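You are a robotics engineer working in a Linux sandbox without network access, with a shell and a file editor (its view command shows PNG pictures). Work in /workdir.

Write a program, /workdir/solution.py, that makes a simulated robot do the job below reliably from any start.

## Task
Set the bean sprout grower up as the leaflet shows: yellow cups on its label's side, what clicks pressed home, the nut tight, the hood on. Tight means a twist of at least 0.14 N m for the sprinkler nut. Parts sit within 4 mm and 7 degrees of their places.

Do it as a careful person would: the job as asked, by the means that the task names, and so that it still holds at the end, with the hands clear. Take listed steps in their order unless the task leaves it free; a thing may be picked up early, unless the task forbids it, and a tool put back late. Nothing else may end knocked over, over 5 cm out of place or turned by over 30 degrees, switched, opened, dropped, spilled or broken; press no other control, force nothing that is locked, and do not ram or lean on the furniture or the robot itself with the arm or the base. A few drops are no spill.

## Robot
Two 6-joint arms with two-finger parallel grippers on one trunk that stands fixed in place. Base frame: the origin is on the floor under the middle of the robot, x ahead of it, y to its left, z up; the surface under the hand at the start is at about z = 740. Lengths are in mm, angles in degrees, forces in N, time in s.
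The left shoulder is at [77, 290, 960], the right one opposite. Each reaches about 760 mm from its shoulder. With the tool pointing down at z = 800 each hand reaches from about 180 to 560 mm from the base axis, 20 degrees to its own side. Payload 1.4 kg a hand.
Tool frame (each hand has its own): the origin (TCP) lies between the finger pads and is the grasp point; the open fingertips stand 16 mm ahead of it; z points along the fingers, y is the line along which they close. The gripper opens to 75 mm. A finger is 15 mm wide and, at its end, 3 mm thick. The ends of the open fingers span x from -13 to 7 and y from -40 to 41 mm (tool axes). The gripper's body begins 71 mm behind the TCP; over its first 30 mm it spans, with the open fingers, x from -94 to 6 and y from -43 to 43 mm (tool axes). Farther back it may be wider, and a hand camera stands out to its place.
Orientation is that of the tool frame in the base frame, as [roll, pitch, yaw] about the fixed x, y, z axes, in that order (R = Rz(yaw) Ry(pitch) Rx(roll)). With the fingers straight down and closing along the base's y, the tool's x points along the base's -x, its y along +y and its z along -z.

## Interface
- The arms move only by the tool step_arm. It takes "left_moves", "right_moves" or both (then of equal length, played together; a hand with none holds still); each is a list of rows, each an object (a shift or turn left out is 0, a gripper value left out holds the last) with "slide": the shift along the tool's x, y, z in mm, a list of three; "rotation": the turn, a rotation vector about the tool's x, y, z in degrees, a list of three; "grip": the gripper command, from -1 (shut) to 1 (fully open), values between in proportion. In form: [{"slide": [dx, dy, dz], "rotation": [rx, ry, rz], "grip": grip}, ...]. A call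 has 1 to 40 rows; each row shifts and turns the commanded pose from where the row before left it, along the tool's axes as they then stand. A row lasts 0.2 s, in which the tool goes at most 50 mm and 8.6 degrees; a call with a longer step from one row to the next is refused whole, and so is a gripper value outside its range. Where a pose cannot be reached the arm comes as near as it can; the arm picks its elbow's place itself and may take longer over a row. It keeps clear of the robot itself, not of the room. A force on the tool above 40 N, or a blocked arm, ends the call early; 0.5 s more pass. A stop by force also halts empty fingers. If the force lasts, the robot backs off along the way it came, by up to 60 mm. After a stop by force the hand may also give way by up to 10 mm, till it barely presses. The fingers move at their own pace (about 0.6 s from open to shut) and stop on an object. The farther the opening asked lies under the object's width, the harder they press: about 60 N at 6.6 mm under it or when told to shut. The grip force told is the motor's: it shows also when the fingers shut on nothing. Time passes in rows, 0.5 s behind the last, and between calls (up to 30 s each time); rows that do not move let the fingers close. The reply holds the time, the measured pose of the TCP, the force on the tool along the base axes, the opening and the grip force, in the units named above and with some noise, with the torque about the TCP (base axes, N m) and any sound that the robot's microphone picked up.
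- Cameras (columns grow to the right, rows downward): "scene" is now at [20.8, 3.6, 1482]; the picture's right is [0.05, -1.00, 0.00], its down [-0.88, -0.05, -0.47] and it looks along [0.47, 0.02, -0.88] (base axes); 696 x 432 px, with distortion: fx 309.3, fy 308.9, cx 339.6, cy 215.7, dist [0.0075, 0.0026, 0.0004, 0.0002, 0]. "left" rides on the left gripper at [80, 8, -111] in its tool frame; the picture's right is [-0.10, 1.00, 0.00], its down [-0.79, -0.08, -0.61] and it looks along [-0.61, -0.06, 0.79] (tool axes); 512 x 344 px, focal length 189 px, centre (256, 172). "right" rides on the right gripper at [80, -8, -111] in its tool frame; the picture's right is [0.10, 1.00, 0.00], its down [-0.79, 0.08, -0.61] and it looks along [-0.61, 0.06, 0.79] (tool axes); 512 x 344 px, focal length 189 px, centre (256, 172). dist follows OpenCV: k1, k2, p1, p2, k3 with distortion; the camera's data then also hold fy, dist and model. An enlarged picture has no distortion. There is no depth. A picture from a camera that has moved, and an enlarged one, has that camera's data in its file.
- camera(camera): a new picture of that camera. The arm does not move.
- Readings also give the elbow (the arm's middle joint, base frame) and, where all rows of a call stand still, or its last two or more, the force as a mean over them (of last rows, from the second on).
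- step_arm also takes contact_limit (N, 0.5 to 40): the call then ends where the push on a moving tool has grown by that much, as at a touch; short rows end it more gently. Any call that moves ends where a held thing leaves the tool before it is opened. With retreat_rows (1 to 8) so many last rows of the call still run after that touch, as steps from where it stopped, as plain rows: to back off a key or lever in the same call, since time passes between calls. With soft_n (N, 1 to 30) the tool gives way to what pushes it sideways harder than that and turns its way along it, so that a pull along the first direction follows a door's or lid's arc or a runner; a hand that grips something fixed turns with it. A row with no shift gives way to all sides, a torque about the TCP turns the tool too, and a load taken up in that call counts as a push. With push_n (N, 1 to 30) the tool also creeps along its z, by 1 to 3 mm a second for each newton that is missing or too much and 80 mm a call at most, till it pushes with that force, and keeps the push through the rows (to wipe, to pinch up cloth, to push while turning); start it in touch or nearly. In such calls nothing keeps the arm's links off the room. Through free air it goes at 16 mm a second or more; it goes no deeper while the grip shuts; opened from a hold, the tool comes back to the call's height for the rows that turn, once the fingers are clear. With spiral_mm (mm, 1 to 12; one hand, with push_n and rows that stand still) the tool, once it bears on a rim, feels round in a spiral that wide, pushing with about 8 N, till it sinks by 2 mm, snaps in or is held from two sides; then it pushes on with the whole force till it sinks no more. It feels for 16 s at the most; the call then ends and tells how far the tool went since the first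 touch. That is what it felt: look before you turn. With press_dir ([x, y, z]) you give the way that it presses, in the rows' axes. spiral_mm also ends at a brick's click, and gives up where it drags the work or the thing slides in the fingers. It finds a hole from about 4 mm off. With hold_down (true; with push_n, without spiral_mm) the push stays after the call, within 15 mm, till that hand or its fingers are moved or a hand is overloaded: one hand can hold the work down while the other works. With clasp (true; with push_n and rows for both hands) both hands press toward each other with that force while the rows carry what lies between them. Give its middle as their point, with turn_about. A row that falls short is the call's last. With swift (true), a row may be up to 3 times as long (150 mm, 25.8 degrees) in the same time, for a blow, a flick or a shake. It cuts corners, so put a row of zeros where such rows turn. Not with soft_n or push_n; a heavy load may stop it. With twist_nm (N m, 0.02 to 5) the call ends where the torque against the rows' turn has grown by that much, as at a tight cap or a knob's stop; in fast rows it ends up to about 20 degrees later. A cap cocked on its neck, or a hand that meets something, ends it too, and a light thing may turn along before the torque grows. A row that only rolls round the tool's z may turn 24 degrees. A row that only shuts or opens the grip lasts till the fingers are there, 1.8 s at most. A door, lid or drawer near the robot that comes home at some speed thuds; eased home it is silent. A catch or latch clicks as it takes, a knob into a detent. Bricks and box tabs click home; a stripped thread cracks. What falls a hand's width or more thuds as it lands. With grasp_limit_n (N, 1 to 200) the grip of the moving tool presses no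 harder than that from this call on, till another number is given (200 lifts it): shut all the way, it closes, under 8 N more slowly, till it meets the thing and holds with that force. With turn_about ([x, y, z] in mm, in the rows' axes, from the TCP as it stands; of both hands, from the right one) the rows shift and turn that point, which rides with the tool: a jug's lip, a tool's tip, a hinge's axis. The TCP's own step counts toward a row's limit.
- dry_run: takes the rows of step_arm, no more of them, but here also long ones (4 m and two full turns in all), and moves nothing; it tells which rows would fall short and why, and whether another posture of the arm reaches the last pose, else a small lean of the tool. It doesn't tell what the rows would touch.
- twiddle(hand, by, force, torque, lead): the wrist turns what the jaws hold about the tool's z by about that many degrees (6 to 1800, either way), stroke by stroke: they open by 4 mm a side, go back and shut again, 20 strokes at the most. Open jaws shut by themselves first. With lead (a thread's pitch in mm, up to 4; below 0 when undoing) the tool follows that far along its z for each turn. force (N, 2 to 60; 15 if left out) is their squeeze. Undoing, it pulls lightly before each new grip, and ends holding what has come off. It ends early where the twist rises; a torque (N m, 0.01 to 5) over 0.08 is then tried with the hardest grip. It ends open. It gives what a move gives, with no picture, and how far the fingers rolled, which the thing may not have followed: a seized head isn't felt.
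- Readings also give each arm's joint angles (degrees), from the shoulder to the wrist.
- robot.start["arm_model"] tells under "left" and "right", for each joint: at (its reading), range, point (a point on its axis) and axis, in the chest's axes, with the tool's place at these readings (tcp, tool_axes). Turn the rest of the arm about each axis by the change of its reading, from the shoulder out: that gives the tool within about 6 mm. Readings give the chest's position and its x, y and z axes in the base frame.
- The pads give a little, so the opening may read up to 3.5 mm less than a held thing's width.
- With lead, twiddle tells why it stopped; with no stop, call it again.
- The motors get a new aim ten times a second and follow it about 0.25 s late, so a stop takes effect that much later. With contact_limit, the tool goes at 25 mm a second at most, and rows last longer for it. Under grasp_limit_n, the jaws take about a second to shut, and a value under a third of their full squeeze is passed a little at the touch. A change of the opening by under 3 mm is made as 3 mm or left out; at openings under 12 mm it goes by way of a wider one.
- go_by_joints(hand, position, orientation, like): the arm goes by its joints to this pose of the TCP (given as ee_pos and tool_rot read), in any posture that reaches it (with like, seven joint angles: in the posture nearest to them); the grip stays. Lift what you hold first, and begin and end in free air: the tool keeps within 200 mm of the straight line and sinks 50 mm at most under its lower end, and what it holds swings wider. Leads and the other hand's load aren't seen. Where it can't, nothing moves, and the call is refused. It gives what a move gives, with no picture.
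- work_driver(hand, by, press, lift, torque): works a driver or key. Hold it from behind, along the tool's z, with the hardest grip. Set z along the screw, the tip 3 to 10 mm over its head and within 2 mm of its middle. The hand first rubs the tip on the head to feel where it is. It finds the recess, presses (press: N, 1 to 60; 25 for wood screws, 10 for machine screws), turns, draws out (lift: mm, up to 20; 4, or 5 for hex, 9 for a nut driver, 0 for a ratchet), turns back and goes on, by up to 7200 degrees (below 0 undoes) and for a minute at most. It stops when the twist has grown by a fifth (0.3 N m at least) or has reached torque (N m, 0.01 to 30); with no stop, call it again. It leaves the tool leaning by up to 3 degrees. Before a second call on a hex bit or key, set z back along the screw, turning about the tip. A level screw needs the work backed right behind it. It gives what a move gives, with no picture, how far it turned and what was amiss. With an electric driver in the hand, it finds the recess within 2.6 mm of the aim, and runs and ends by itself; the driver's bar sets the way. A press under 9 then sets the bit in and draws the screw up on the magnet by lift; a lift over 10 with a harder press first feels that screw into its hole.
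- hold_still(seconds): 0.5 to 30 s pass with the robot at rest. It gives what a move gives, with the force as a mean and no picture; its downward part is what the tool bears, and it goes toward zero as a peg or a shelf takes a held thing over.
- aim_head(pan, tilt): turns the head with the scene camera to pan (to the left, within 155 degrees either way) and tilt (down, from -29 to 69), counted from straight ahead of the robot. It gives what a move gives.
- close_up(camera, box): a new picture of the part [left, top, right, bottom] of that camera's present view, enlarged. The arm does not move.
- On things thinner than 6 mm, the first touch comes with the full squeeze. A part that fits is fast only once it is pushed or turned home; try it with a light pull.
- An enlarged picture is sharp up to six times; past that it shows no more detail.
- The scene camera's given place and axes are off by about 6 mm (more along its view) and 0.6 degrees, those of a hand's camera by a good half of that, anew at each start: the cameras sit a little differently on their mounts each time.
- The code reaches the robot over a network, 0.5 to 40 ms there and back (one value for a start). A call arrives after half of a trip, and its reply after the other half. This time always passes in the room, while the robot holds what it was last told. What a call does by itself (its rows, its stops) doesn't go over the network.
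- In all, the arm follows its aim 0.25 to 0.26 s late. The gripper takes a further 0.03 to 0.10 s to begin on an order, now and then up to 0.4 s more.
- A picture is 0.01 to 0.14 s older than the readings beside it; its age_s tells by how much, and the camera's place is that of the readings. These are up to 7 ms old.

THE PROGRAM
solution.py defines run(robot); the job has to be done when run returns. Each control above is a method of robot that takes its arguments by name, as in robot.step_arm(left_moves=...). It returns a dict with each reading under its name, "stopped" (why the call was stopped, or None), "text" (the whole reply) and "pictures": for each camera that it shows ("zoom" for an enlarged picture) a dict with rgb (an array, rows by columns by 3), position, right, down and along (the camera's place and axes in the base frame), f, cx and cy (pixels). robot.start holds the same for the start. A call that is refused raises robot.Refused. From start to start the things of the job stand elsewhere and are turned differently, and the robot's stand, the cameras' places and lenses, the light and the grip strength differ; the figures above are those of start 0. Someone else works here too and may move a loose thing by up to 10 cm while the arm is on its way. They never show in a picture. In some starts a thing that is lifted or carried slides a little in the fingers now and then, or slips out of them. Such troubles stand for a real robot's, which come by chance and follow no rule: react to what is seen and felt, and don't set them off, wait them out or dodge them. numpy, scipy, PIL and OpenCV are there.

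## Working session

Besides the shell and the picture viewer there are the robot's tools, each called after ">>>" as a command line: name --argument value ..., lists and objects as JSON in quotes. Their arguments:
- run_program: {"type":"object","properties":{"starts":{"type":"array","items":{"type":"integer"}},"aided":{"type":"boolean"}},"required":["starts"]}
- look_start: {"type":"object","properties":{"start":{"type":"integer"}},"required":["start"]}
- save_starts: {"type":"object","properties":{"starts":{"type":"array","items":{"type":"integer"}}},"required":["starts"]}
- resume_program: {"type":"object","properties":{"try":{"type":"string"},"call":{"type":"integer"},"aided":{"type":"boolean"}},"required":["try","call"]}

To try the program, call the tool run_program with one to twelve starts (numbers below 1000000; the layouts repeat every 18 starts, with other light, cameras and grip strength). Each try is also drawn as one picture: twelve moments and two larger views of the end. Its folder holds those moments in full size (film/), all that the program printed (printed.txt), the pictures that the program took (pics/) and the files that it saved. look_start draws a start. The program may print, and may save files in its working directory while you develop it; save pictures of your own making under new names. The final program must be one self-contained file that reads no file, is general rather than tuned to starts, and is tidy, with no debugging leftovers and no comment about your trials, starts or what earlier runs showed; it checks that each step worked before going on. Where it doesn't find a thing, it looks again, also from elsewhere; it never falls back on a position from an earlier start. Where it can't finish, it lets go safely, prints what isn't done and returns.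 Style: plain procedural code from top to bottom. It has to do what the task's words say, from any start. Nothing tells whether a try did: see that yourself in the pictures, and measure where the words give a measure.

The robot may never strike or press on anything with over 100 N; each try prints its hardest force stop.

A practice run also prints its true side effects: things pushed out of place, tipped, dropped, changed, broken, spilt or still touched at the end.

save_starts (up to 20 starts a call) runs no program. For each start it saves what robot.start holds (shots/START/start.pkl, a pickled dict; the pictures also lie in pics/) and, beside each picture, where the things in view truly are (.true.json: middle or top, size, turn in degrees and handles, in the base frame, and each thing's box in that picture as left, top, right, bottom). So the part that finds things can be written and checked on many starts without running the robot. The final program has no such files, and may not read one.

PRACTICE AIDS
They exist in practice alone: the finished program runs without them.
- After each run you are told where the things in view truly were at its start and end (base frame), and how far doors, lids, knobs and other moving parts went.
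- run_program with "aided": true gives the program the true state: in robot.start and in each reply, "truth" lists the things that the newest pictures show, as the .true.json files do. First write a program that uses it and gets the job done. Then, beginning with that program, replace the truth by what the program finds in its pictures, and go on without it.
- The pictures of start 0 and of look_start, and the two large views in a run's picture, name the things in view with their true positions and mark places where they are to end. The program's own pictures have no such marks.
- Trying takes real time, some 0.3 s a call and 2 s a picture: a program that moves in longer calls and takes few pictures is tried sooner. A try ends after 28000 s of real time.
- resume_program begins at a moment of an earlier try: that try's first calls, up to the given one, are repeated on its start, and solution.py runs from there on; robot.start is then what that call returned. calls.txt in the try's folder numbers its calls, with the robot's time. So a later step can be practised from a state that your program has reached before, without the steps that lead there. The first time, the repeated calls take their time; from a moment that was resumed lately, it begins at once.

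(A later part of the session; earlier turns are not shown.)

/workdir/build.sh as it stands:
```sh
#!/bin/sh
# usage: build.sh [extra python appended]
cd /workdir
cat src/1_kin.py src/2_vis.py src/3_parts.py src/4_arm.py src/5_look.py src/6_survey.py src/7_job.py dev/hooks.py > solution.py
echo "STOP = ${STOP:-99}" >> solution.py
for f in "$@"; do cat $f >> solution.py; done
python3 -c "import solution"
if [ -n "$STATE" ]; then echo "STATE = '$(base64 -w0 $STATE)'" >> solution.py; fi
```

```bash
cd /workdir && cat src/7_job.py | tail -n +331
```

```text
    if T is None:
        raise Trouble('the %s does not sit right' % name)
    thing.update(pose=T, fitted=True)
    SCENE['may be seated'] = False
    return thing


# ---------------------------------------------------------------- the nut

NUT_OPEN = 42


def choose_stroke():
    """The arm, the lean, the first heading and the length of the best stroke for turning the nut."""
    yaws, leans, options = np.arange(-180, 180, 3), np.arange(20, 51, 5), []
    things = [t for t in THINGS.values() if t['kind'] not in ('nut', 'cross', 'riser')]
    for arm in ARMS.values():
        for lean in leans:
            poses = frame(THINGS['nut']['pose'][:3, 3]) @ grip_pose('nut', yaws, lean + 0 * yaws)
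            able = (joints(arm, poses)[1] > 5) & (gaps(poses, hand_balls(arm['hand'], NUT_OPEN), things).min(1) > 5)
            for span in np.split(yaws[able], np.flatnonzero(np.diff(yaws[able]) > 3) + 1):
                if len(span) > 14:
                    length = min(np.ptp(span), 162)
                    options.append((length - 2 * lean + 0.01 * np.ptp(span), arm, lean, span.mean() + length / 2, length))
    if not options:
        raise Trouble('no arm can turn the nut')
    return max(options, key=lambda option: option[0])[1:]


def look_at_nut(arm):
    """Find the nut and the cross afresh. Gives the gap that is left between them."""
    nut, cross = THINGS['nut'], THINGS['cross']
    view, height = hand_view(arm, outline(cross), 6), nut['pose'][2, 3] - cross['pose'][2, 3]
    N, score, _ = locate(view, SHAPES['nut'], [nut['pose'] @ frame(R=turn(2, a)) for a in (0, 9, 18, 27)], 12,
                         [2, 2, 2, 0.3, 0.3, 6], hand_faces(arm), 4, 5)
    show('nut', view, [(SHAPES['nut'], N)], hand_faces(arm), score, (inv(nut['pose']) @ N)[:3, 3], heading(N))  #D
    nut['pose'] = N
    C, cross_score, _ = locate(view, SHAPES['cross'], N @ frame([0, 0, -height], turn(2, np.arange(0, 90, 4))), 2.5,
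                               [0.1, 0.1, 2, 0.3, 0.3, 4], screens(arm, cross), 3, 5)
    shift = C[:3, 3] - cross['pose'][:3, 3]
    show('cross', view, [(SHAPES['cross'], C)], screens(arm, cross), cross_score, shift, heading(C))  #D
    if min(score, cross_score) < 0.35:
        raise Trouble('the nut and the cross are not seen on the riser')
    for thing in fitted():
        thing['pose'] = shifted(thing['pose'], shift)
    nut['pose'], cross['pose'] = (frame(T[:3, 3], turn(2, heading(T))) for T in (N, C))
    return N[2, 3] - C[2, 3] - 10


def stroke(arm, lean, first, end, most, rate):
    """Grip the nut by the flats nearest to the first heading and turn it on, by rate degrees a row.

    Gives the twist that is read at the end."""
    nut = THINGS['nut']['pose']
    middle, yaw = nut[:3, 3] + 1.2 * UP, first - (first - heading(nut)) % 36
    angles = np.linspace(0, min(most, yaw - end), 2 + int(min(most, yaw - end) / rate))
    poses = frame(middle) @ grip_pose('nut', yaw - angles, lean + 0 * angles)
    settle(arm, poses[0])
    set_fingers(arm, 0, 25 if rate > 4 else 50)
    if not 23 < arm['width'] < 32:
        raise Trouble('the fingers did not close on the nut')
    glide(arm, joints(arm, poses[1:])[0], rest=0, free=False)
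    twist = arm['twist']
    note('stroke %.0f by %.0f rate %.1f twist %.2f w %.1f' % (yaw, angles[-1], rate, twist, arm['width']), DEV['reply'][arm['hand'] + '_wrist_force'], arm['aim'] - arm['q'], 'dz %.1f' % (tool(arm)[2, 3] - poses[-1, 2, 3]))  #D
    send(arm, [arm['aim']] * 5)
    press(arm, middle, 0)
    if HEARD[-1:] == ['pop']:
        press_home(arm, 25)
    if HEARD[-1:] == ['pop']:
        feel_in(arm)
        press_home(arm, 25)
    set_fingers(arm, NUT_OPEN)
    if HEARD[-1:] == ['pop']:
        raise Trouble('the riser has come out of the pump')
    back = np.linspace(yaw - angles[-1], first - 18, 2 + int(abs(first - 18 - yaw + angles[-1]) / 7))
    glide(arm, joints(arm, frame(middle + 3 * UP) @ grip_pose('nut', back, lean + 0 * back))[0])
    return twist


def tighten():
    """Run the nut down till it is tight; the riser then turns along, until the cross is square with the tank."""
    arm, lean, first, length = choose_stroke()
    note('strokes', arm['hand'], lean, first, length)  #D
    park_others(arm)
    start = grip_pose('nut', first - 18, lean)
    travel(arm, frame(THINGS['nut']['pose'][:3, 3]) @ start @ frame([0, 0, -40]), NUT_OPEN)
    sight_grower(arm, outline(THINGS['tank']))
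    straight(arm, frame(THINGS['nut']['pose'][:3, 3] + 4 * UP) @ start)
    idle, tight = [], False
    for _ in range(60):
        if tight:
            sight_grower(arm, outline(THINGS['tank']), 0)
        gap = look_at_nut(arm)
        skew = (heading(THINGS['cross']['pose']) - heading(THINGS['tank']['pose']) + 3) % 90 - 3
        robot = arm['robot']; truth_nut(robot, gap, skew)  #D
        if tight and skew < 3:
            return straight(arm, tool(arm) @ frame([0, 0, -40]))
        twist = stroke(arm, lean, first, first - length, skew if tight else length, 7 if gap > 1 and not tight else 2.5)
        if twist > (np.median(idle) if len(idle) > 2 else 0.1) + 0.2 and gap < 2.5:
            tight = True
        elif gap > 1:
            idle.append(twist)
    raise Trouble('the nut does not get tight')


# ---------------------------------------------------------------- the hood

def grower_view(blockers):
    """A picture from the scene camera, with that camera's pose set by the grower."""
    tank = THINGS['tank']['pose']
    view = scene_view(apply(tank, np.vstack([oblong(92, 92, z) for z in (0, 190)])), 14)
    T, score, _ = locate(view, shape_of(fitted()), [tank], 14, [6, 6, 2, 0.2, 0.2, 1.5], blockers)
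    show('scenetank', view, [(shape_of(fitted()), T)], blockers, score, (inv(tank) @ T)[:3, 3], rotvec((inv(tank) @ T)[:3, :3]))  #D
    if score < 0.25:
        raise Trouble('the grower is not seen')
    return dict(view, pose=tank @ inv(T) @ view['pose'])


def see_hood(arm, reach):
    """Learn from the scene camera how the held hood stands over the tank."""
    hood = arm['held']
    hood['pose'] = tool(arm) @ inv(arm['grip'])
    view = grower_view(np.concatenate([hand_faces(arm), faces_of([hood])]))
    if hood['pose'][2, 3] > BOARD + 100:
        view = dict(scene_view(outline(hood), 8 + reach), pose=view['pose'])
    blockers = np.concatenate([hand_faces(arm), faces_of(fitted())])
    draws = np.random.default_rng(0).normal(size=(8, 3)) * reach / 8
    guesses = [hood['pose']] + [hood['pose'] @ frame([0, 0, 0], rotmat(w)) for w in draws]
    H, score, _ = locate(view, SHAPES['hood'], guesses, reach, np.array([1, 1, 1, 0.5, 0.5, 0.5]) * reach / 3, blockers)
    show('scenehood', view, [(SHAPES['hood'], H)], blockers, score, (inv(hood['pose']) @ H)[:3, 3], (inv(THINGS['tank']['pose']) @ H)[:3, 3], rotvec((inv(THINGS['tank']['pose']) @ H)[:3, :3]))  #D
    if score < 0.3:
        raise Trouble('the hood is not seen over the tank')
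    hood['pose'], arm['grip'] = H, inv(H) @ tool(arm)


def misfit(thing, seat):
    """How far the corners of a thing lie from where they would on the seat: sideways, and upward."""
    corners = oblong(90, 90, 0)
    miss = apply(inv(seat) @ thing['pose'], corners) - corners
    return np.abs(miss[:, :2]).max(), miss[:, 2].max()


def cover(arm, seat):
    """Lower the hood over the grower onto the tank's shoulder."""
    hood = arm['held']
    travel(arm, seat @ frame([0, 0, 115]) @ arm['grip'], margin=15)
    see_hood(arm, 24)
    straight(arm, seat @ frame([0, 0, 110]) @ arm['grip'], 8)
    for _ in range(4):
        for _ in range(5):
            straight(arm, seat @ frame([0, 0, 21]) @ arm['grip'], 8)
            see_hood(arm, 9)
            note('misfit', misfit(hood, seat))  #D
            if misfit(hood, seat)[0] < 2:
                break
        straight(arm, seat @ frame([0, 0, -2]) @ arm['grip'], 4, free=False)
        where(arm, seat, 'down')  #D
        if height_over(arm, seat) > 5:
            feel_in(arm)
            where(arm, seat, 'felt')  #D
        HEARD.clear()
        press_home(arm, 10)
        see_hood(arm, 9)
        note('misfit', misfit(hood, seat))  #D
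        if max(misfit(hood, seat)) < 4:
            return
    raise Trouble('the hood does not go on')


# ---------------------------------------------------------------- the job

HOLES = {'far left': (40, 40), 'far right': (40, -40), 'near left': (-40, 40), 'near right': (-40, -40)}
# step: the part, the step whose part it sits on, and where (x runs from the label's side to the far side)
STEPS = {'drain cap': ('cap', 'tank', (0, -48, 6.5)), 'pump': ('pump', 'tank', (0, 0, 6.5)),
         'deck': ('deck', 'tank', (0, 0, 40)), 'riser': ('riser', 'deck', (0, 0, -14)),
         **{hole + ' cup': ('green cup' if x > 0 else 'yellow cup', 'deck', (x, y, -7.5)) for hole, (x, y) in HOLES.items()},
         **{hole + ' weight': ('weight', hole + ' cup', (0, 0, 40)) for hole in HOLES},
         'cross': ('cross', 'deck', (0, 0, 68)), 'nut': ('nut', 'cross', (0, 0, 17.5)), 'hood': ('hood', 'tank', (0, 0, 36))}


def get_bearings(arm):
    """Calibrate an arm and its camera on the fingers and the tank."""
    park_others(arm)
    find_mount(arm)
    middle = apply(THINGS['tank']['pose'], [0, 0, 150])
    out = middle[:2] - shoulder(arm['hand'])[:2]
    poses = tool_pose(middle - 40 * np.r_[unit(out), 0], np.degrees(np.arctan2(out[1], out[0])), np.arange(15, 55, 3))
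    travel(arm, poses[np.argmax(joints(arm, poses)[1] > 8)], margin=50)
    if arm['mount_score'] < 0.85:
        find_mount(arm)
    sight_grower(arm, outline(THINGS['tank']), 40)
    sight_grower(arm, outline(THINGS['tank']), 5)
    note('bias', arm['bias'])  #D
    arm['ready'] = True


def clear_hands():
    """Put back whatever is still held, and take both hands out of the way."""
    for arm in ARMS.values():
        order(arm, 'hold_still', seconds=0.5)
        if arm['astray']:
            relax(arm)
        thing = arm['held']
        if thing is not None and arm['width'] < PARTS[thing['kind']]['width'] - 9:
            arm['held'] = None
            forget(thing)
        elif thing is not None and thing['kind'] in CLICKING and clicked():
            let_go(arm)
        elif thing is not None:
            straight(arm, shifted(tool(arm), 15 * UP), 6, free=False)
            put_down(arm, arm['taken'])
            SCENE['may be seated'] = False
        elif arm['squeeze'] > 5:
            set_fingers(arm, arm['width'] + SPARE)
        park(arm)


def take_stock(step, done, failures):
    """Find everything afresh; the part of the step in hand may have come to sit on its seat."""
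    name, base, at = STEPS[step]
    kind = name.split()[-1]
    clear_hands()
    for thing in named(name):
        if not any(thing is other for other in done.values()):
            SCENE['may be seated'] |= thing['fitted']
            forget(thing)
    if SCENE['may be seated'] and (kind not in CLICKING or clicked()):
        view, blockers = dict(grower_view(None), grey=SCENE['lens']['grey']), faces_of(fitted())
        T = seated(view, kind, done[base]['pose'] @ frame(at), blockers)
        if T is not None and (kind == 'hood' or standing_out(view, name, SHAPES[kind], T, blockers) > 0.15):
            add(name, T)['fitted'] = True
    SCENE['may be seated'] = False
    if 'board' not in THINGS:
        order(ARMS['left'], 'aim_head', pan=0, tilt=56)
    survey(0.52 - 0.01 * failures)
    done['tank'] = THINGS['tank']
    for arm in ARMS.values():
        if not arm['ready']:
            get_bearings(arm)
    if missing():
        search()


def advance(step, done):
    """Go on with a step."""
    name, base, at = STEPS[step]
    sitting = [t for t in named(name) if t['fitted'] and not any(t is other for other in done.values())]
    thing = sitting[0] if sitting else fit(name, done[base], frame(at))
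    if thing is not None:
        if name == 'nut':
            checkpoint('nuton', done)  #D
            tighten()
        done[step] = thing
        HEARD.clear()
        checkpoint(step, done)  #D


def run(robot):
    begin_log(robot)  #D
    SCENE['robot'], SCENE['may be seated'], done, sure = robot, False, {}, False
    for hand in SIDE:
        ARMS[hand] = new_arm(robot, hand)
    add('robot', frame())
    add('table', frame([500, 0, TABLE]))
    sure = resume(robot, done)  #D
    for step in STEPS:
        if list(STEPS).index(step) >= STOP: break  #D
        for failures in range(9):
            if step in done:
                break
            note('=====', step)  #D
            try:
                if not sure:
                    take_stock(step, done, failures)
                    report(robot)  #D
                sure = True
                advance(step, done)
            except Trouble as trouble:
                print('%s: %s' % (step, trouble))
                note('TROUBLE', trouble)  #D
                sure = False
        if step not in done:
            print('Not done:', ', '.join(step for step in STEPS if step not in done))
            break
    for _ in range(3):
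        try:
            return clear_hands()
        except Trouble as trouble:
            print('Clearing the hands:', trouble)
```

```bash
cd /workdir && cat src/5_look.py src/3_parts.py
```

```text
# ---------------------------------------------------------------- looking with the hand cameras

def close_up(robot, camera, lens, pose, points, margin):
    """An enlarged picture that holds the points with margin mm around them."""
    seen = apply(inv(pose), points)
    seen[:, 2] = np.maximum(seen[:, 2], 30)
    uv, pad, size = pixels(lens, seen), margin * lens['f'] / seen[:, 2:], lens['size']
    low, high = np.clip((uv - pad).min(0), 0, size), np.clip((uv + pad).max(0), 0, size)
    half = size / 2 * max(((high - low) / size).max(), 1 / 6)
    middle = np.clip((low + high) / 2, half, size - half)
    return robot.close_up(camera=camera, box=np.r_[middle - half, middle + half].round().astype(int).tolist())['pictures']['zoom']


def hand_view(arm, points, margin):
    picture = close_up(arm['robot'], arm['hand'], arm['lens'], tool(arm) @ arm['mount'], points, margin)
    view = make_view(picture)
    arm['q'] = inverse(arm['hand'], view['pose'] @ inv(arm['told_mount']))[0]
    view['pose'] = tool(arm) @ arm['mount']
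    return view


def scene_view(points, margin):
    return make_view(close_up(SCENE['robot'], 'scene', SCENE['lens'], SCENE['pose'], points, margin), SCENE['pose'])


def outline(thing):
    return apply(thing['pose'], part_balls(thing['kind'])[:, :3])


def faces_of(things):
    return np.concatenate([np.zeros((0, 3, 3))] + [apply(t['pose'], SHAPES[t['kind']]['faces']) for t in things
                                                   if t['kind'] in SHAPES and t['kind'] != 'board'])


def hand_faces(arm):
    return apply(tool(arm), join(fingers(arm['width'], 0.8), block(50, 52, -101, -58, (-42, 0)))['faces'])


def screens(arm, *wanted):
    """The faces that may hide the wanted things from the hand's camera."""
    if arm['held'] is not None:
        arm['held']['pose'] = tool(arm) @ inv(arm['grip'])
    others = [t for t in THINGS.values() if not any(t is w for w in wanted)
              and (t['kind'] == 'robot' or np.linalg.norm(t['pose'][:3, 3] - tool(arm)[:3, 3]) < 300)]
    return np.concatenate([hand_faces(arm), faces_of(others)])


def find_mount(arm):
    """Learn from the open fingers where the camera truly sits on the hand."""
    view = hand_view(arm, apply(tool(arm), [[0, -38, 16], [0, 38, 16], [0, 0, -25]]), 10)
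    guesses = [tool(arm) @ frame(depth * unit(arm['mount'][:3, 3])) for depth in range(-16, 17, 2)]
    T, score, _ = locate(view, fingers(arm['width']), guesses, 13, [3, 3, 3, 0.25, 0.25, 0.25], keep=len(guesses))
    show('mount', view, [(fingers(arm['width']), T)], None, score, (inv(tool(arm)) @ T)[:3, 3])  #D
    if score > arm['mount_score']:
        arm['mount'], arm['mount_score'] = inv(T) @ view['pose'], score


def bias_rates(arm, T):
    """How a pose seen by the hand's camera changes with the arm's bias, along and about its own axes."""
    H = np.c_[rates(arm, T[:3, 3]), np.eye(6)[:, :3]]
    return np.vstack([T[:3, :3].T @ H[:3], T[:3, :3].T @ H[3:]])


def sight(arm, view, shape, expected, doubt, blockers, least=0.35, gate=np.inf):
    """Find a shape in the hand's view near its expected pose, and learn the arm's bias from where it shows."""
    doubt = np.asarray(doubt, float)
    spread = arm['spread'] + np.diag(np.square([0.15, 0.2, 0.2, 0.3, 0.3, 0.3, 0.3, 0.3, 0.3]))
    H = bias_rates(arm, expected)
    scatter = H @ spread @ H.T + np.diag(doubt ** 2)
    size = np.sqrt(np.diag(scatter))
    draws = np.random.default_rng(0).multivariate_normal(np.zeros(6), scatter, int(np.clip(4 * size.max() ** 2, 6, 40)))
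    guesses = [expected] + [expected @ frame(d[:3], rotmat(d[3:])) for d in draws]
    T, score, info = locate(view, shape, guesses, 6 + 2.5 * size[:3].max(), 1.5 * size, blockers, 2 + len(draws) // 8, 5)
    show('sight', view, [(shape, T)], blockers, score, (inv(expected) @ T)[:3, 3], rotvec((inv(expected) @ T)[:3, :3]), size)  #D
    if score < least:
        return None
    miss = inv(expected) @ T
    noise = np.linalg.inv(info + 1e-4 * np.eye(6)) + np.diag(np.square([0.5, 0.5, 0.5, 0.2, 0.2, 0.2]))
    miss, trust = np.r_[miss[:3, 3], rotvec(miss[:3, :3])], np.linalg.inv(scatter + noise)
    note('chi %.1f' % (miss @ trust @ miss))  #D
    if miss @ trust @ miss > gate:
        return None
    gain = spread @ H.T @ trust
    arm['bias'] = arm['bias'] - gain @ miss
    arm['spread'] = spread - gain @ H @ spread
    seen, view['pose'] = inv(view['pose']) @ T, tool(arm) @ arm['mount']
    return view['pose'] @ seen


def fitted():
    """The tank, and then all that sits in it."""
    return sorted((t for t in THINGS.values() if t['fitted']), key=lambda t: t['kind'] != 'tank')


def shape_of(group):
    """Things as one shape, in the frame of the first."""
    return join(*[moved(SHAPES[t['kind']], inv(group[0]['pose']) @ t['pose']) for t in group])


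def move_along(group, T):
    """Give the first of some things a new pose; the others go with it."""
    shift = T @ inv(group[0]['pose'])
    for thing in group:
        thing['pose'] = shift @ thing['pose']


def sight_grower(arm, around, margin=25):
    """Find the tank with all that is in it."""
    for doubt in ([1, 1, 1, 0.2, 0.2, 0.5], [10, 10, 4, 2, 2, 5]):
        view = hand_view(arm, around, margin)
        T = sight(arm, view, shape_of(fitted()), SCENE['tank'], doubt, screens(arm, *fitted()))
        if T is not None:
            move_along(fitted(), T)
            return view
    raise Trouble('the %s hand does not see the tank' % arm['hand'])


def heading(T):
    return np.degrees(np.arctan2(T[1, 0], T[0, 0]))


def check_load(arm):
    """See how the held part sits in the fingers; where it is not as it was, seek it more widely."""
    thing, pads = arm['held'], frame([0, 0, 9])
    shape = moved(SHAPES[thing['kind']], inv(pads) @ inv(arm['grip']))
    axis, best = arm['grip'][2, :3], (None, 0)
    for doubt, count in ((1, 5), (4, 40)):
        arm['held']['pose'] = tool(arm) @ inv(arm['grip'])
        view, blockers = hand_view(arm, outline(thing), 4 + 4 * doubt), screens(arm, thing)
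        draws = np.random.default_rng(0).normal(size=(count, 3)) * doubt * [1.5, 1.5, 0.5]
        guesses = [tool(arm) @ pads @ frame([0, 0, c], turn(1, a) @ rotmat(b * axis)) for a, b, c in [(0, 0, 0), *draws]]
        F, score, info = locate(view, shape, guesses, 4 * doubt, np.array([1, 0.5, 1, 0.7, 2, 1.5]) * doubt, blockers, 2 + doubt)
        slide = inv(tool(arm) @ pads) @ F
        show('load', view, [(shape, F)], blockers, score, slide[:3, 3], rotvec(slide[:3, :3]), np.sqrt(np.diag(np.linalg.inv(info + 1e-2 * np.eye(6)))), arm['width'], DEV['reply'][arm['hand'] + '_finger_force'])  #D
        if score > best[1] + 0.03:
            best = slide, score
        if score > 0.55:
            break
    if best[1] < 0.3:
        raise Trouble('the %s is not seen in the fingers' % thing['name'])
    arm['grip'] = arm['grip'] @ pads @ inv(best[0]) @ inv(pads)
    thing['pose'] = tool(arm) @ inv(arm['grip'])
    return view

# ---------------------------------------------------------------- the parts (origin: middle of the underside)

CORNERS = [(1, 1), (1, -1), (-1, 1), (-1, -1)]
QUARTERS = [frame(R=turn(2, a)) for a in (0, 90, 180, 270)]
BAR = np.array([(5.8, 4), (4.75, 5), (-4.75, 5), (-5.8, 4), (-5.8, -4), (-4.75, -5), (4.75, -5), (5.8, -4)])
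SPOKE = loft([np.c_[np.full(8, x), size * BAR + [0, 5]] for x, size in ((11.5, 1), (44, 1), (45, 0.8), (45, 0))], True)
SHAPES = {
    'robot': block(163, 443, 700, 860),
    'board': block(169, 408.4, -9.5, 0),
    'basket': loft([rounded(142 - inset, 106 - inset, 25 - inset, z) for inset, z in ((20, 0), (0, 0), (0, 80), (3, 80), (3, 3))]),
    'leaflet': block(1, 208, 0, 312),
    'tank': join(square([(0, 0), (92, 0), (92, 37), (85, 37), (85, 48.3), (83.4, 51), (82, 51), (82, 6), (0, 6)]),
                 square([(25, 6), (23.6, 6), (23.6, 13), (21.4, 13), (21.4, 6), (20, 6)]),
                 lathe([(0, 6), (5, 6), (5, 13.7), (3.6, 16.1), (0, 16.1)], at=(0, -48), sides=20),
                 *[block(6, 6, 6, 39.5, (76 * a, 76 * b)) for a, b in CORNERS]),
    'cap': lathe([(4, 8), (5.5, 8), (5.5, 0), (11, 0), (11, 17), (8, 20), (0, 20)]),
    'pump': join(square([(0, 0), (18, 0), (20, 2), (20, 20), (9, 20)]),
                 lathe([(14, 20), (13.1, 20), (13.1, 30), (8.7, 30), (8.7, 18), (0, 18)])),
    'deck': join(square([(78, 0), (79.5, 0), (79.5, 4.5), (78, 4.5)]),
                 lathe([(16, 4.5), (15, 4.5), (15, 30), (8.5, 30), (8.5, 0)]),
                 *[loft([oblong(39.75, 39.75, 0, (39.75 * a, 39.75 * b), 8), ring(26.1, 0, 32, (40 * a, 40 * b), 45),
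                         ring(26.1, 4.5, 32, (40 * a, 40 * b), 45), oblong(39.75, 39.75, 4.5, (39.75 * a, 39.75 * b), 8)])
                   for a, b in CORNERS]),
    'riser': lathe([(0, 0), (8, 0), (8, 82), (3.9, 82), (3.9, 106), (2.9, 107), (0, 107)], sides=24),
    'holder': lathe([(0, 0), (16.1, 0), (16.1, 20), (8.8, 20), (8.8, 0)]),
    'cup': lathe([(0, 0), (23, 0), (25, 11.4), (29.3, 11.4), (29.3, 15.5), (27.3, 15.5), (27.3, 55), (24.1, 55),
                  (24.1, 20), (0, 20)]),
    'weight': join(lathe([(0, 0), (23, 0), (23, 2.5), (0, 2.5)]),
                   lathe([(0, 2.5), (7.1, 2.5), (7.1, 12.6), (9.1, 18.3), (9.1, 27), (5, 30.4), (0, 31)], True, sides=20)),
    'cross': join(lathe([(4.5, 4), (4.5, 0), (13.1, 0), (13.1, 10), (4.5, 10), (4.5, 4)]), *[moved(SPOKE, T) for T in QUARTERS]),
    'nut': join(lathe([(0, 0), (7, 0), (7, 3.6), (15, 3.6), (15, 14.6), (5, 14.6)], sides=10),
                lathe([(5.3, 14.61), (4.3, 14.61), (4.3, 13.6)], sides=20)),
    'hood': join(square([(83, 99.8), (90.5, 99.8), (90.5, 104.8), (81.9, 104.8), (81.9, 99.8), (83, 99.8)]),
                 square([(88, 0), (90.5, 0), (90.5, 11.8), (86.7, 11.8), (86.7, 0), (88, 0)]),
                 lathe([(0, 105), (12.2, 105), (12.2, 115.5), (14, 119.2), (14, 126.5), (7, 128.4), (0, 129)], True)),
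}

# Solids to keep clear of: x, y, bottom, top, half length, half width, corner radius, wall (99: filled)
SOLIDS = {
    'robot': [(0, 0, 0, 860, 163, 445, 0, 999)] + [(60, y, 860, 1015, 61, 61, 61, 99) for y in (300, -300)],
    'table': [(0, 0, -60, 0, 900, 900, 0, 999)],
    'board': [(0, 0, -30, 0, 170, 410, 0, 999)],
    'basket': [(0, 0, 0, 82, 143, 107, 24, 999)],
    'leaflet': [(20, 0, 0, 312, 22, 210, 0, 99)],
    'peg': [(0, 0, 0, 20, 4.5, 4.5, 4.5, 99)],
    'tank': [(0, 0, 0, 37, 92, 92, 0, 10), (0, 0, 0, 51, 85, 85, 0, 3), (0, 0, 0, 6, 92, 92, 0, 99),
             (0, 0, 0, 13, 23.6, 23.6, 0, 2.2)],
    'cap': [(0, 0, 0, 20, 11, 11, 11, 99)],
    'pump': [(0, 0, 0, 20, 20, 20, 0, 99), (0, 0, 20, 30, 13.1, 13.1, 13.1, 99)],
    'deck': [(0, 0, 0, 4.5, 79.5, 79.5, 0, 99), (0, 0, 0, 30, 15, 15, 15, 99)],
    'riser': [(0, 0, 0, 82, 8, 8, 8, 99), (0, 0, 82, 107, 4, 4, 4, 99)],
    'holder': [(0, 0, 0, 20, 16, 16, 16, 99)],
    'cup': [(0, 0, 0, 55, 27.3, 27.3, 27.3, 3.2), (0, 0, 0, 33, 27.3, 27.3, 27.3, 99)],
    'weight': [(0, 0, 0, 3, 23, 23, 23, 99), (0, 0, 0, 31, 9.1, 9.1, 9.1, 99)],
    'cross': [(0, 0, 0, 10, 45, 5.6, 0, 99), (0, 0, 0, 10, 5.6, 45, 0, 99), (0, 0, 0, 10, 13.2, 13.2, 13.2, 99)],
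    'nut': [(0, 0, 0, 15, 14.3, 14.3, 14.3, 99)],
    'hood': [(0, 0, 0, 105, 90.5, 90.5, 0, 99), (0, 0, 105, 129, 13.9, 13.9, 13.9, 99)],
}

# width: between the pads; tips: height of the fingertips on the part; waist: height of the pads to turn it over;
# out: from the part's axis to the pads; facets: the turn from one grip to the next; squeeze: N; free: lift that frees it;
# repeat: turn that leaves it the same; entry: how far above its seat it starts to engage; play: how far off it may come down
PARTS = {
    'cap': dict(width=22, tips=4, waist=10, out=0, facets=5, squeeze=30, free=10, repeat=5, entry=9.3, play=0.8),
    'pump': dict(width=26.2, tips=21, waist=27, out=0, facets=5, squeeze=50, free=10, repeat=90, entry=6.2, play=1.0),
    'deck': dict(width=30, tips=9, waist=19, out=0, facets=5, squeeze=50, free=12, repeat=90, entry=11.5, play=1.0),
    'riser': dict(width=16, tips=55, waist=55, out=0, facets=5, squeeze=50, free=28, repeat=5, entry=44, play=0.5),
    'cup': dict(width=54.6, tips=33, waist=38, out=0, facets=5, squeeze=20, free=10, repeat=5, entry=11.4, play=1.2),
    'weight': dict(width=18.2, tips=13, waist=22, out=0, facets=5, squeeze=30, free=10, repeat=5, entry=15, play=0.8),
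    'cross': dict(width=11.2, tips=-1, waist=6, out=28, facets=90, squeeze=50, free=15, repeat=90, entry=25, play=0.5),
    'nut': dict(width=28.5, tips=3, waist=8.5, out=0, facets=36, squeeze=30, free=10, repeat=1, entry=7.5, play=0.5),
    'hood': dict(width=28, tips=112, waist=122, out=0, facets=5, squeeze=60, free=10, repeat=90, entry=14, play=1.0),
}
CLICKING = ('cap', 'pump', 'riser')

# The fingers' sections: z, far x, outer and inner face (from the pad), near x
FINGER = np.array([(-58, -94, 30, 5, 6), (-45, -65, 20.4, 4, 6), (-30, -45, 14.1, 2, 6), (-15, -28, 7.7, 0.35, 6),
                   (-4.2, -22, 5.5, 0.45, 6), (3, -16, 4.3, 0.25, 6), (11.1, -9, 2.9, 0.35, 6), (16, -7, 2.95, 0.8, 4.2)])


def fingers(width, grow=0.0):
    rings = np.array([[[near + grow, outer + grow, z], [far - grow, inner + 0.5 + grow, z], [far - grow, inner - grow, z],
                       [near - 0.5 + grow, inner - grow, z]] for z, far, outer, inner, near in FINGER[int(grow == 0):]])
    rings = rings + [0, width / 2, grow]
    rings = np.concatenate([rings, np.tile(rings[-1].mean(0), (1, 4, 1))])
    return join(loft(rings, True), loft(rings[:, ::-1] * [1, -1, 1], True))


def hand_balls(hand, width):
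    """Balls (x, y, z, radius) that fill the fingers, the gripper, its camera and the wrist."""
    balls = [(-44, 0, -135, 32), (-44, 0, -166, 55), (-44, 0, -240, 50), (90, 9 * SIDE[hand], -121, 17)]
    balls += [(x, 6 * SIDE[hand], -122, 9) for x in (10, 25, 40, 55, 70)]
    balls += [(x, y, -86, 18) for x in (-80, -56, -32, -8) for y in (-29, 0, 29)]
    for z in (14.2, 9, 3, -4, -12, -22, -33, -45, -58):
        far, outer, near = (np.interp(z, FINGER[:, 0], FINGER[:, k]) for k in (1, 2, 4))
        r = outer / 2 + 0.3
        for x in np.linspace(far + r, near - r, 3 if z > 0 else 4):
            balls += [(x, side * (width / 2 + r), z, r) for side in (1, -1)]
    return np.array(balls)


def part_balls(kind):
    """Small balls on the rims of a part."""
    rims = [oblong(a - 2, b - 2, z, (x, y), 1 + int(max(a, b) / 14)) if corner == 0 else ring(a - 2, z, 8, (x, y))
            for x, y, low, high, a, b, corner, _ in SOLIDS[kind] for z in np.linspace(low + 2, high - 2, 2 + int((high - low) / 40))]
    return np.pad(np.concatenate(rims), ((0, 0), (0, 1)), constant_values=2)


def gaps(poses, balls, things):
    """For each pose of the balls, the least distance to each of the things."""
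    points = poses[:, None, :3, 3] + balls[:, :3] @ poses[:, :3, :3].transpose(0, 2, 1)
    least = np.full((len(poses), len(things)), 99.0)
    for k, thing in enumerate(things):
        p = apply(inv(thing['pose']), points)
        for x, y, low, high, a, b, corner, wall in thing['solids']:
            u, v = np.abs(p[..., 0] - x) - a + corner, np.abs(p[..., 1] - y) - b + corner
            side = np.hypot(np.maximum(u, 0), np.maximum(v, 0)) + np.minimum(np.maximum(u, v), 0) - corner
            side, up = np.maximum(side, -side - wall), np.maximum(p[..., 2] - high, low - p[..., 2])
            gap = np.hypot(np.maximum(side, 0), np.maximum(up, 0)) + np.minimum(np.maximum(side, up), 0)
            least[:, k] = np.minimum(least[:, k], (gap - balls[:, 3]).min(1))
    return least
```

```bash
cd /workdir && cat src/6_survey.py
```

```text
# ---------------------------------------------------------------- finding the things

TABLE, BOARD = 740.0, 749.0
# hue, saturation and brightness (the grey board's is 1), each from and to
COLOURS = {'yellow': (32, 58, 0.42, 1, 0.35, 9), 'green': (75, 145, 0.3, 1, 0.15, 9), 'blue': (200, 240, 0.33, 1, 0.2, 9),
           'red': (-18, 9, 0.42, 1, 0.3, 9), 'orange': (14, 32, 0.5, 1, 0.7, 9), 'white': (10, 72, 0.05, 0.28, 0.8, 9),
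           'black': (-60, 300, 0, 0.3, 0, 0.5), 'brown': (0, 40, 0.15, 1, 0.15, 9), 'ground': (-60, 300, 0, 0.25, 0.5, 9)}
# name: colour, number, and about the area that it shows (square mm)
KIT = {'tank': ('brown', 1, 36000), 'hood': ('brown', 1, 40000), 'deck': ('white', 1, 15000), 'green cup': ('green', 2, 3600),
       'yellow cup': ('yellow', 2, 3400), 'cross': ('blue', 1, 2000), 'riser': ('blue', 1, 950), 'weight': ('white', 4, 1400),
       'pump': ('black', 1, 2100), 'nut': ('orange', 1, 750), 'cap': ('red', 1, 520)}


def add(name, pose):
    kind = name.split()[-1]
    key = next(key for key in (name + "'" * n for n in range(99)) if key not in THINGS)
    THINGS[key] = dict(name=name, kind=kind, pose=pose, solids=SOLIDS[kind], fitted=False)
    return THINGS[key]


def named(name):
    return [t for t in THINGS.values() if t['name'] == name]


def forget(thing):
    del THINGS[next(key for key, t in THINGS.items() if t is thing)]


def half_height(kind):
    return max(solid[3] for solid in SOLIDS[kind]) / 2


def centre(thing):
    return apply(thing['pose'], [0, 0, half_height(thing['kind'])])


def tilt(T):
    return np.degrees(np.arccos(np.clip(T[..., 2, 2], -1, 1)))


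def levelled(T, z):
    return frame([T[0, 3], T[1, 3], z], turn(2, heading(T)))


def lattice(xs, ys, zs):
    return np.stack(np.meshgrid(xs, ys, zs, indexing='ij'), -1).reshape(-1, 3).astype(float)


def sample(view, image, points):
    """The image's values where the points show, and which of them are in the picture."""
    seen = apply(inv(view['pose']), points)
    uv = pixels(view, seen).round().astype(int)
    inside = np.clip(uv, 0, view['size'] - 1)
    return image[inside[..., 1], inside[..., 0]], (uv == inside).all(-1) & (seen[..., 2] > 20)


def in_sight(eye, points, things):
    """Which points have a free line to the eye."""
    along = points[:, None] + np.arange(8, 330, 9)[:, None] * unit(eye - points)[:, None]
    free = gaps(frame(along.reshape(-1, 3)), np.zeros((1, 4)), things).min(1, initial=9) > 0
    return free.reshape(len(points), -1).all(1)


def grey_of(view):
    """The colour that the board has in a wide view."""
    tones, inside = sample(view, view['tone'], apply(THINGS['board']['pose'], lattice(range(-160, 161, 10), range(-400, 401, 10), 0)))
    tones = tones[inside] if inside.sum() > 50 else view['tone'].reshape(-1, 3)
    hues = tones / tones.sum(1, keepdims=True)
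    return np.median(tones[np.argsort(np.abs(hues - 1 / 3).sum(1) + (tones.mean(1) < 70))[:len(tones) // 2]], 0)


def painted(view, colour):
    hsv = cv2.cvtColor(np.float32((view['tone'] - 14) / (view['grey'] - 14)), cv2.COLOR_RGB2HSV)
    hsv[..., 0] = (hsv[..., 0] + 60) % 360 - 60
    return ((hsv >= COLOURS[colour][::2]) & (hsv <= COLOURS[colour][1::2])).all(2).astype(np.uint8)


def silhouette(view, faces):
    seen, mask = apply(inv(view['pose']), faces).reshape(-1, 3), np.zeros(view['size'][::-1], np.uint8)
    if seen[:, 2].min() > 10:
        cv2.fillConvexPoly(mask, cv2.convexHull(pixels(view, seen).round().astype(np.int32)), 1)
    return cv2.dilate(mask, np.ones((5, 5), np.uint8)) > 0


def halves(board):
    return [scene_view(apply(board, oblong(200, 340, 0, (20, y))), 0) for y in (280, -280)]


def find_board(view):
    """Find the grey board by its border on the greener table, and set the scene camera level on it."""
    spots, greenness = lattice(range(280, 660, 6), range(-260, 261, 6), BOARD), np.log(view['tone']) @ [-0.5, 1, -0.5]
    options = []
    for R in turn(2, np.arange(-15, 16, 3)):
        inner, outer = (sample(view, greenness, spots[:, None] + oblong(170 + d, 410 + d, 0, per_side=24) @ R.T)[0] for d in (-9, 9))
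        step = np.clip(outer - inner, -0.1, 0.1).mean(1)
        options.append((step.max(), frame(spots[step.argmax()], R)))
    T, SCENE['pose'] = max(options, key=lambda option: option[0])[1], view['pose']
    T, score, _ = refine(halves(T), SHAPES['board'], T, [20, 20, 8, 1, 1, 2], faces_of([THINGS['robot']]),
                         (10, 10, 8, 6, 4, 3, 2, 2), count=600)
    show('board', view, [(SHAPES['board'], T)], None, score, T[:3, 3], rotvec(T[:3, :3]))  #D
    if score < 0.15:
        raise Trouble('the board is not seen')
    eye = view['pose'][:3, 3]
    fix = frame(eye, rotmat(np.degrees(np.cross(T[:3, 2], UP)))) @ frame(-eye)
    fix = shifted(fix, (BOARD - (fix @ T)[2, 3]) * UP)
    add('board', levelled(fix @ T, BOARD))
    SCENE['pose'] = view['pose'] = fix @ view['pose']


def sweep(view, kind, height, turns, count=3):
    """The likeliest poses of a large thing that stands on a level, by its edges."""
    spots, scores, C = lattice(range(230, 860, 8), range(-700, 701, 8), height), [], inv(view['pose'])
    for R in turns:
        points, directions = edge_points(view, SHAPES[kind], frame([500, 0, height], R), count=70, margin=999)
        seen = np.float32(apply(C, spots))[:, None] + np.float32(points @ R.T @ C[:3, :3].T)
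        along = np.float32(directions @ R.T @ C[:3, :3].T)
        tangent = along[:, :2] * seen[..., 2:] - seen[..., :2] * along[:, 2:]
        way = np.round(np.arctan2(tangent[..., 0], -tangent[..., 1]) * 12 / np.pi).astype(int) % 12
        at = np.clip(pixels(view, seen) + 1.5, 0, view['size'] + 1).astype(int)
        scores.append(edge_maps(view, 3)[way, at[..., 1], at[..., 0]].mean(1))
    best, which = np.max(scores, 0), np.argmax(scores, 0)
    for _ in range(count):
        k = best.argmax()
        yield frame(spots[k], turns[which[k]])
        best[np.linalg.norm(spots - spots[k], axis=1) < 40] = -9


def patches(view, name):
    """Where patches of a part's colour lie that may be that part, each with a rank (low is likely)."""
    colour, _, area = KIT[name]
    mask, known, around = painted(view, colour), False, painted(view, 'ground')
    for thing in THINGS.values():
        if thing['kind'] in SHAPES and thing['kind'] != 'board':
            hull = silhouette(view, faces_of([thing]))
            known = known | hull
            if thing['name'] not in KIT or KIT[thing['name']][0] == colour:
                mask[hull] = 0
    _, _, boxes, middles = cv2.connectedComponentsWithStats(cv2.morphologyEx(mask, cv2.MORPH_OPEN, np.ones((2, 2))))
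    found, eye = [], view['pose'][:3, 3]
    for (left, top, wide, high, size), (u, v) in zip(boxes[1:], middles[1:]):
        ray = view['pose'][:3, :3] @ np.r_[([u, v] - view['centre']) / view['f'], 1]
        depth = (BOARD + 0.9 * half_height(name.split()[-1]) - eye[2]) / min(ray[2], -0.05)
        point, share, pad = eye + depth * ray, size * (depth / view['f']) ** 2 / area, int(25 * view['f'] / depth)
        if 0.04 < share < 4 and 140 < point[0] < 900 and abs(point[1]) < 850:
            ground = around[max(top - pad, 0):top + high + pad, max(left - pad, 0):left + wide + pad].mean()
            found.append((abs(np.log(share)) + known[int(v), int(u)] + 8 * max(0.3 - ground, 0), point))
    return found


def resting(kind, T, eye):
    """Slide a pose to where the part lies on something: seen from afar, along the line of sight to the
    farthest such place in view; seen from close by, straight up or down."""
    middle, things = apply(T, [0, 0, half_height(kind)]), [t for t in THINGS.values() if t['kind'] not in ('robot', 'hood')]
    far = np.linalg.norm(middle - eye) > 500
    shifts = np.arange(-220, 90, 0.7)[:, None] * unit(middle - eye) if far else np.arange(-40, 25, 0.5)[:, None] * -UP
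    supports = [t for t in things if t['fitted'] or t['kind'] in ('table', 'board', 'deck')]
    free = gaps(shifted(T, shifts), part_balls(kind), supports).min(1) > -0.3
    shifts = shifts[:-1][free[:-1] & ~free[1:] & (middle[2] + shifts[:-1, 2] > TABLE)]
    if len(shifts) == 0:
        return shifted(T, 999 * UP)
    shown = shifts[in_sight(eye, middle + shifts + 6 * UP, supports)]
    return shifted(T, shown[-1] if len(shown) else shifts[-1])


def standing_out(view, name, shape, T, blockers):
    """How much more of a part's colour the view shows on the shape than round it."""
    faces, mask = apply(inv(view['pose']) @ T, shape['faces']), painted(view, KIT[name][0])
    middles = faces.mean(1)
    area = np.maximum(-(np.cross(faces[:, 1] - faces[:, 0], faces[:, 2] - faces[:, 0]) * middles).sum(1), 0)
    middles = middles[np.searchsorted(np.cumsum(area), (np.arange(80) + 0.5) / 80 * area.sum())]
    middles = middles[~hidden(middles, apply(inv(view['pose']), blockers))]
    if len(middles) == 0:
        return 0.0
    middle = faces.mean((0, 1))
    around = middle + ring(np.linalg.norm(faces - middle, axis=2).max() + 6, 0, 40)
    on, beside = (sample(view, mask, apply(view['pose'], points))[0].mean() for points in (middles, around))
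    return on - beside


def identify(view, name, middle, reach, blockers, yaws=None):
    """Fit a part near a point, upright or else lying any way. Gives its pose and how sure that is."""
    kind, eye, found = name.split()[-1], view['pose'][:3, 3], []
    down = frame([0, 0, -half_height(kind)])
    shape, repeat = moved(SHAPES[kind], down), 36 if kind == 'nut' else PARTS[kind]['repeat']
    standing = join(shape, moved(SHAPES['holder'], down)) if kind == 'riser' else shape
    upright = turn(2, np.arange(0, repeat, 9) if yaws is None else yaws)
    leaning = rotmat(np.random.default_rng(0).normal(size=(50, 3)) * [16, 16, 0]) @ turn(2, 37 * np.arange(50))
    tumbled = Rotation.random(260 if repeat == 90 else 130, random_state=0).as_matrix()
    enough = 0.55 if kind in ('hood', 'deck', 'riser') else 0.92 if kind == 'cap' else 0.75
    depth = 0.03 * np.linalg.norm(middle - eye) + 8

    def drawn(form, T, blockers, margin):
        return len(np.unique(pixels(view, apply(inv(view['pose']) @ T, edge_points(view, form, T, blockers, 900, margin)[0])) // 4, axis=0))

    for form, turns, slant in ((standing, upright, 0.3), (shape, leaning, 8), (shape, tumbled, 12)):
        for T, score, _ in fits(view, form, frame(middle, turns), reach, [depth] * 3 + [slant, slant, 6], blockers, 2 + len(turns) // 12):
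            length = drawn(form, T, blockers, -3)
            raw = score; sup = weakest_support(view, form, T, blockers); col = standing_out(view, name, shape, T, blockers)  #D
            score = min(score, 1.6 * weakest_support(view, form, T, blockers))
            score *= 1 if kind == 'hood' else np.clip(standing_out(view, name, shape, T, blockers) / 0.3, 0, 1)
            score *= min(length / (0.65 * drawn(form, T, None, 999) + 10), 1)
            found.append((score * length ** 0.5 * (1 - slant / 120), score, T))
            DEV[id(T)] = 'raw %.2f sup %.2f col %.2f' % (raw, sup, col)  #D
        _, score, T = max(found, key=lambda fit: fit[0])
        if score > enough:
            break
    why = DEV[id(T)]; [DEV.pop(id(f[2]), 0) for f in found]  #D
    if kind == 'cross' and tilt(T) > 90:
        T = T @ frame(R=turn(0, 180))
    T = (levelled(T, T[2, 3]) if tilt(T) < 6 else T) @ down
    rest = resting(kind, T, eye)
    furniture = [t for t in THINGS.values() if t['kind'] in ('robot', 'basket', 'leaflet')]
    if (rest[2, 3] > 900 or np.linalg.norm(rest[:3, 3] - T[:3, 3]) > 1.5 * depth
            or gaps(rest[None], part_balls(kind), furniture).min() < -15):
        why += ' IMPLAUSIBLE %.2f' % score  #D
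        score = 0
    show(kind, view, [(SHAPES[kind], rest)], blockers, score, rest[:3, 3], 'tilt %.0f' % tilt(T), 'depth %.1f' % (T[2, 3] - rest[2, 3]), why)  #D
    return T if kind == 'cross' and T[2, 3] > rest[2, 3] else rest, score - 0.2 * (kind == 'cap')


def look_for(name, views, look, least):
    """Enlarge the likeliest patches in the views, until all parts of this name are found or no patch is left."""
    tried, radius = [], 8 + np.sqrt(KIT[name][2])
    while name in missing() and len(tried) < 3 + 2 * KIT[name][1]:
        ranked = sorted((patch for view in views for patch in patches(view, name)), key=lambda patch: patch[0])
        points = [point for _, point in ranked if all(np.linalg.norm(point - other) > 12 for other in tried)]
        if not points:
            return
        tried.append(points[0])
        view, blockers = look(points[0][None], 18 + radius)
        view['grey'] = views[0]['grey']
        T, score = identify(view, name, points[0], 8 + 0.4 * radius, blockers)
        if score > least and all(np.linalg.norm(T[:3, 3] - other['pose'][:3, 3]) > 15 for other in named(name)):
            add(name, T)


def scene_look(points, margin):
    """An enlarged scene picture, and what may hide things in it; the edge of the robot's body is given some room."""
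    return scene_view(points, margin), np.concatenate([faces_of(THINGS.values()), SHAPES['robot']['faces'] + [14, 0, 0]])


def find_tank(view):
    """Find the tank. Its white spigot tells on which side the label is."""
    for guess in sweep(view, 'tank', BOARD, turn(2, np.arange(0, 90, 6)), 4):
        near, blockers = scene_look(apply(guess, oblong(92, 92, 40)), 45)
        T, score, _ = locate(near, SHAPES['tank'], [guess], 16, [8, 8, 1, 0.1, 0.1, 3], blockers)
        show('tank', near, [(SHAPES['tank'], T)], blockers, score, T[:3, 3], heading(T))  #D
        if score > 0.4:
            spigots = [sample(near, near['tone'], apply(T @ Q, ring(2, 16, 8, (0, -48))))[0].mean() for Q in QUARTERS]
            SCENE['tank'] = levelled(T @ QUARTERS[np.argmax(spigots)], BOARD)
            add('tank', SCENE['tank'])['fitted'] = True
            return
    raise Trouble('the tank is not seen')


def missing():
    return [name for name, (_, number, _) in KIT.items() if len(named(name)) < number]


def find_furniture(view):
    for kind, turns in (('basket', turn(2, np.arange(0, 180, 6))), ('leaflet', turn(2, np.arange(-30, 31, 3)) @ turn(1, 29.5))):
        found = [refine([view], SHAPES[kind], T, [8, 8, 2, 0.3, 0.3, 2], None, (5, 4, 3, 2)) for T in sweep(view, kind, TABLE, turns)]
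        T, score, _ = max(found, key=lambda fit: fit[1])
        show(kind, view, [(SHAPES[kind], T)], None, score)  #D
        if score > 0.35:
            add(kind, T)


def survey(least):
    """Find the loose parts afresh with the scene camera, and the first time all that stands fixed."""
    view = SCENE['lens'] = make_view(SCENE['robot'].camera(camera='scene')['pictures']['scene'], SCENE.get('pose'))
    for thing in [t for t in THINGS.values() if t['name'] in KIT and not t['fitted']]:
        forget(thing)
    if 'board' not in THINGS:
        find_board(view)
        find_furniture(view)
    if 'tank' not in THINGS:
        find_tank(view)
    view['grey'] = grey_of(view)
    for name in [name for name in missing() if name in ('hood', 'deck')]:
        for guess in sweep(view, name, BOARD, turn(2, np.arange(0, 90, 6))):
            middle = apply(guess, [0, 0, half_height(name)])
            near, blockers = scene_look(middle[None], 150)
            T, score = identify(dict(near, grey=view['grey']), name, middle, 16, blockers, [heading(guess)])
            if score > least:
                add(name, T)
                break
    views = [dict(half, grey=view['grey']) for half in halves(THINGS['board']['pose'])]
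    for name in missing():
        look_for(name, views, scene_look, least)
    for name, stand in (('riser', 'holder'), ('cross', 'peg')):
        for thing in named(name):
            if stand not in THINGS and tilt(thing['pose']) < 6 and thing['pose'][2, 3] < BOARD + 14:
                add(stand, levelled(thing['pose'], BOARD))


def look_about(arm, least):
    """Look for the missing parts with a hand's camera, from where it is."""
    view = hand_view(arm, tool(arm)[None, :3, 3], 999)
    view['grey'] = grey_of(view)
    for name in missing():
        look_for(name, [view], lambda points, margin: (hand_view(arm, points, margin), screens(arm)), least)


def search():
    """Take a hand's camera to where it sees what the scene camera does not, and then over all the rest."""
    things = [t for t in THINGS.values() if t['kind'] not in ('table', 'board')]
    spots = apply(THINGS['board']['pose'], lattice(range(-195, 200, 30), range(-540, 601, 30), 14))
    spots = spots[gaps(frame(spots), np.zeros((1, 4)), things).min(1) > 0]
    worth = np.where(in_sight(SCENE['pose'][:3, 3], spots, things), 0.03, 1) * (1 + 2 * (np.abs(spots - spots.mean(0))[:, 1] < 450))
    hints = [point for name in missing() for rank, point in patches(SCENE['lens'], name) if rank < 2.5]
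    spots, worth, options = np.vstack([spots, *hints]), np.r_[worth, [40] * len(hints)], []
    for arm in ARMS.values():
        points = lattice(range(270, 600, 80), SIDE[arm['hand']] * np.arange(0, 600, 110), 950)
        out = points - shoulder(arm['hand'])
        poses = np.concatenate([tool_pose(points, np.degrees(np.arctan2(out[:, 1], out[:, 0])) + swing, -5) for swing in (-50, 0, 50)])
        for T in poses[(joints(arm, poses)[1] > 8) & (gaps(poses, hand_balls(arm['hand'], 75), things).min(1) > 35)]:
            eye = T @ arm['mount']
            seen = apply(inv(eye), spots)
            shown = (np.abs(seen[:, :2]) < seen[:, 2:] * [1.15, 0.75]).all(1) & (np.linalg.norm(seen, axis=1) < 400)
            shown[shown] = in_sight(eye[:3, 3], spots[shown], things) & ~hidden(seen[shown], apply(inv(arm['mount']), fingers(75, 4)['faces']))
            options.append((arm, T, shown))
    for k in range(6):
        if not missing():
            return
        arm, T, shown = max(options, key=lambda option: worth[option[2]].sum())
        note('search', missing(), arm['hand'], T[:3, 3], heading(T), worth[shown].sum(), worth.sum())  #D
        worth[shown] *= 0.02
        park_others(arm)
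        travel(arm, T, 75, 35)
        look_about(arm, 0.52 - 0.01 * k)
```

```bash
cd /workdir && ./build.sh
```

```text
(no output)
```

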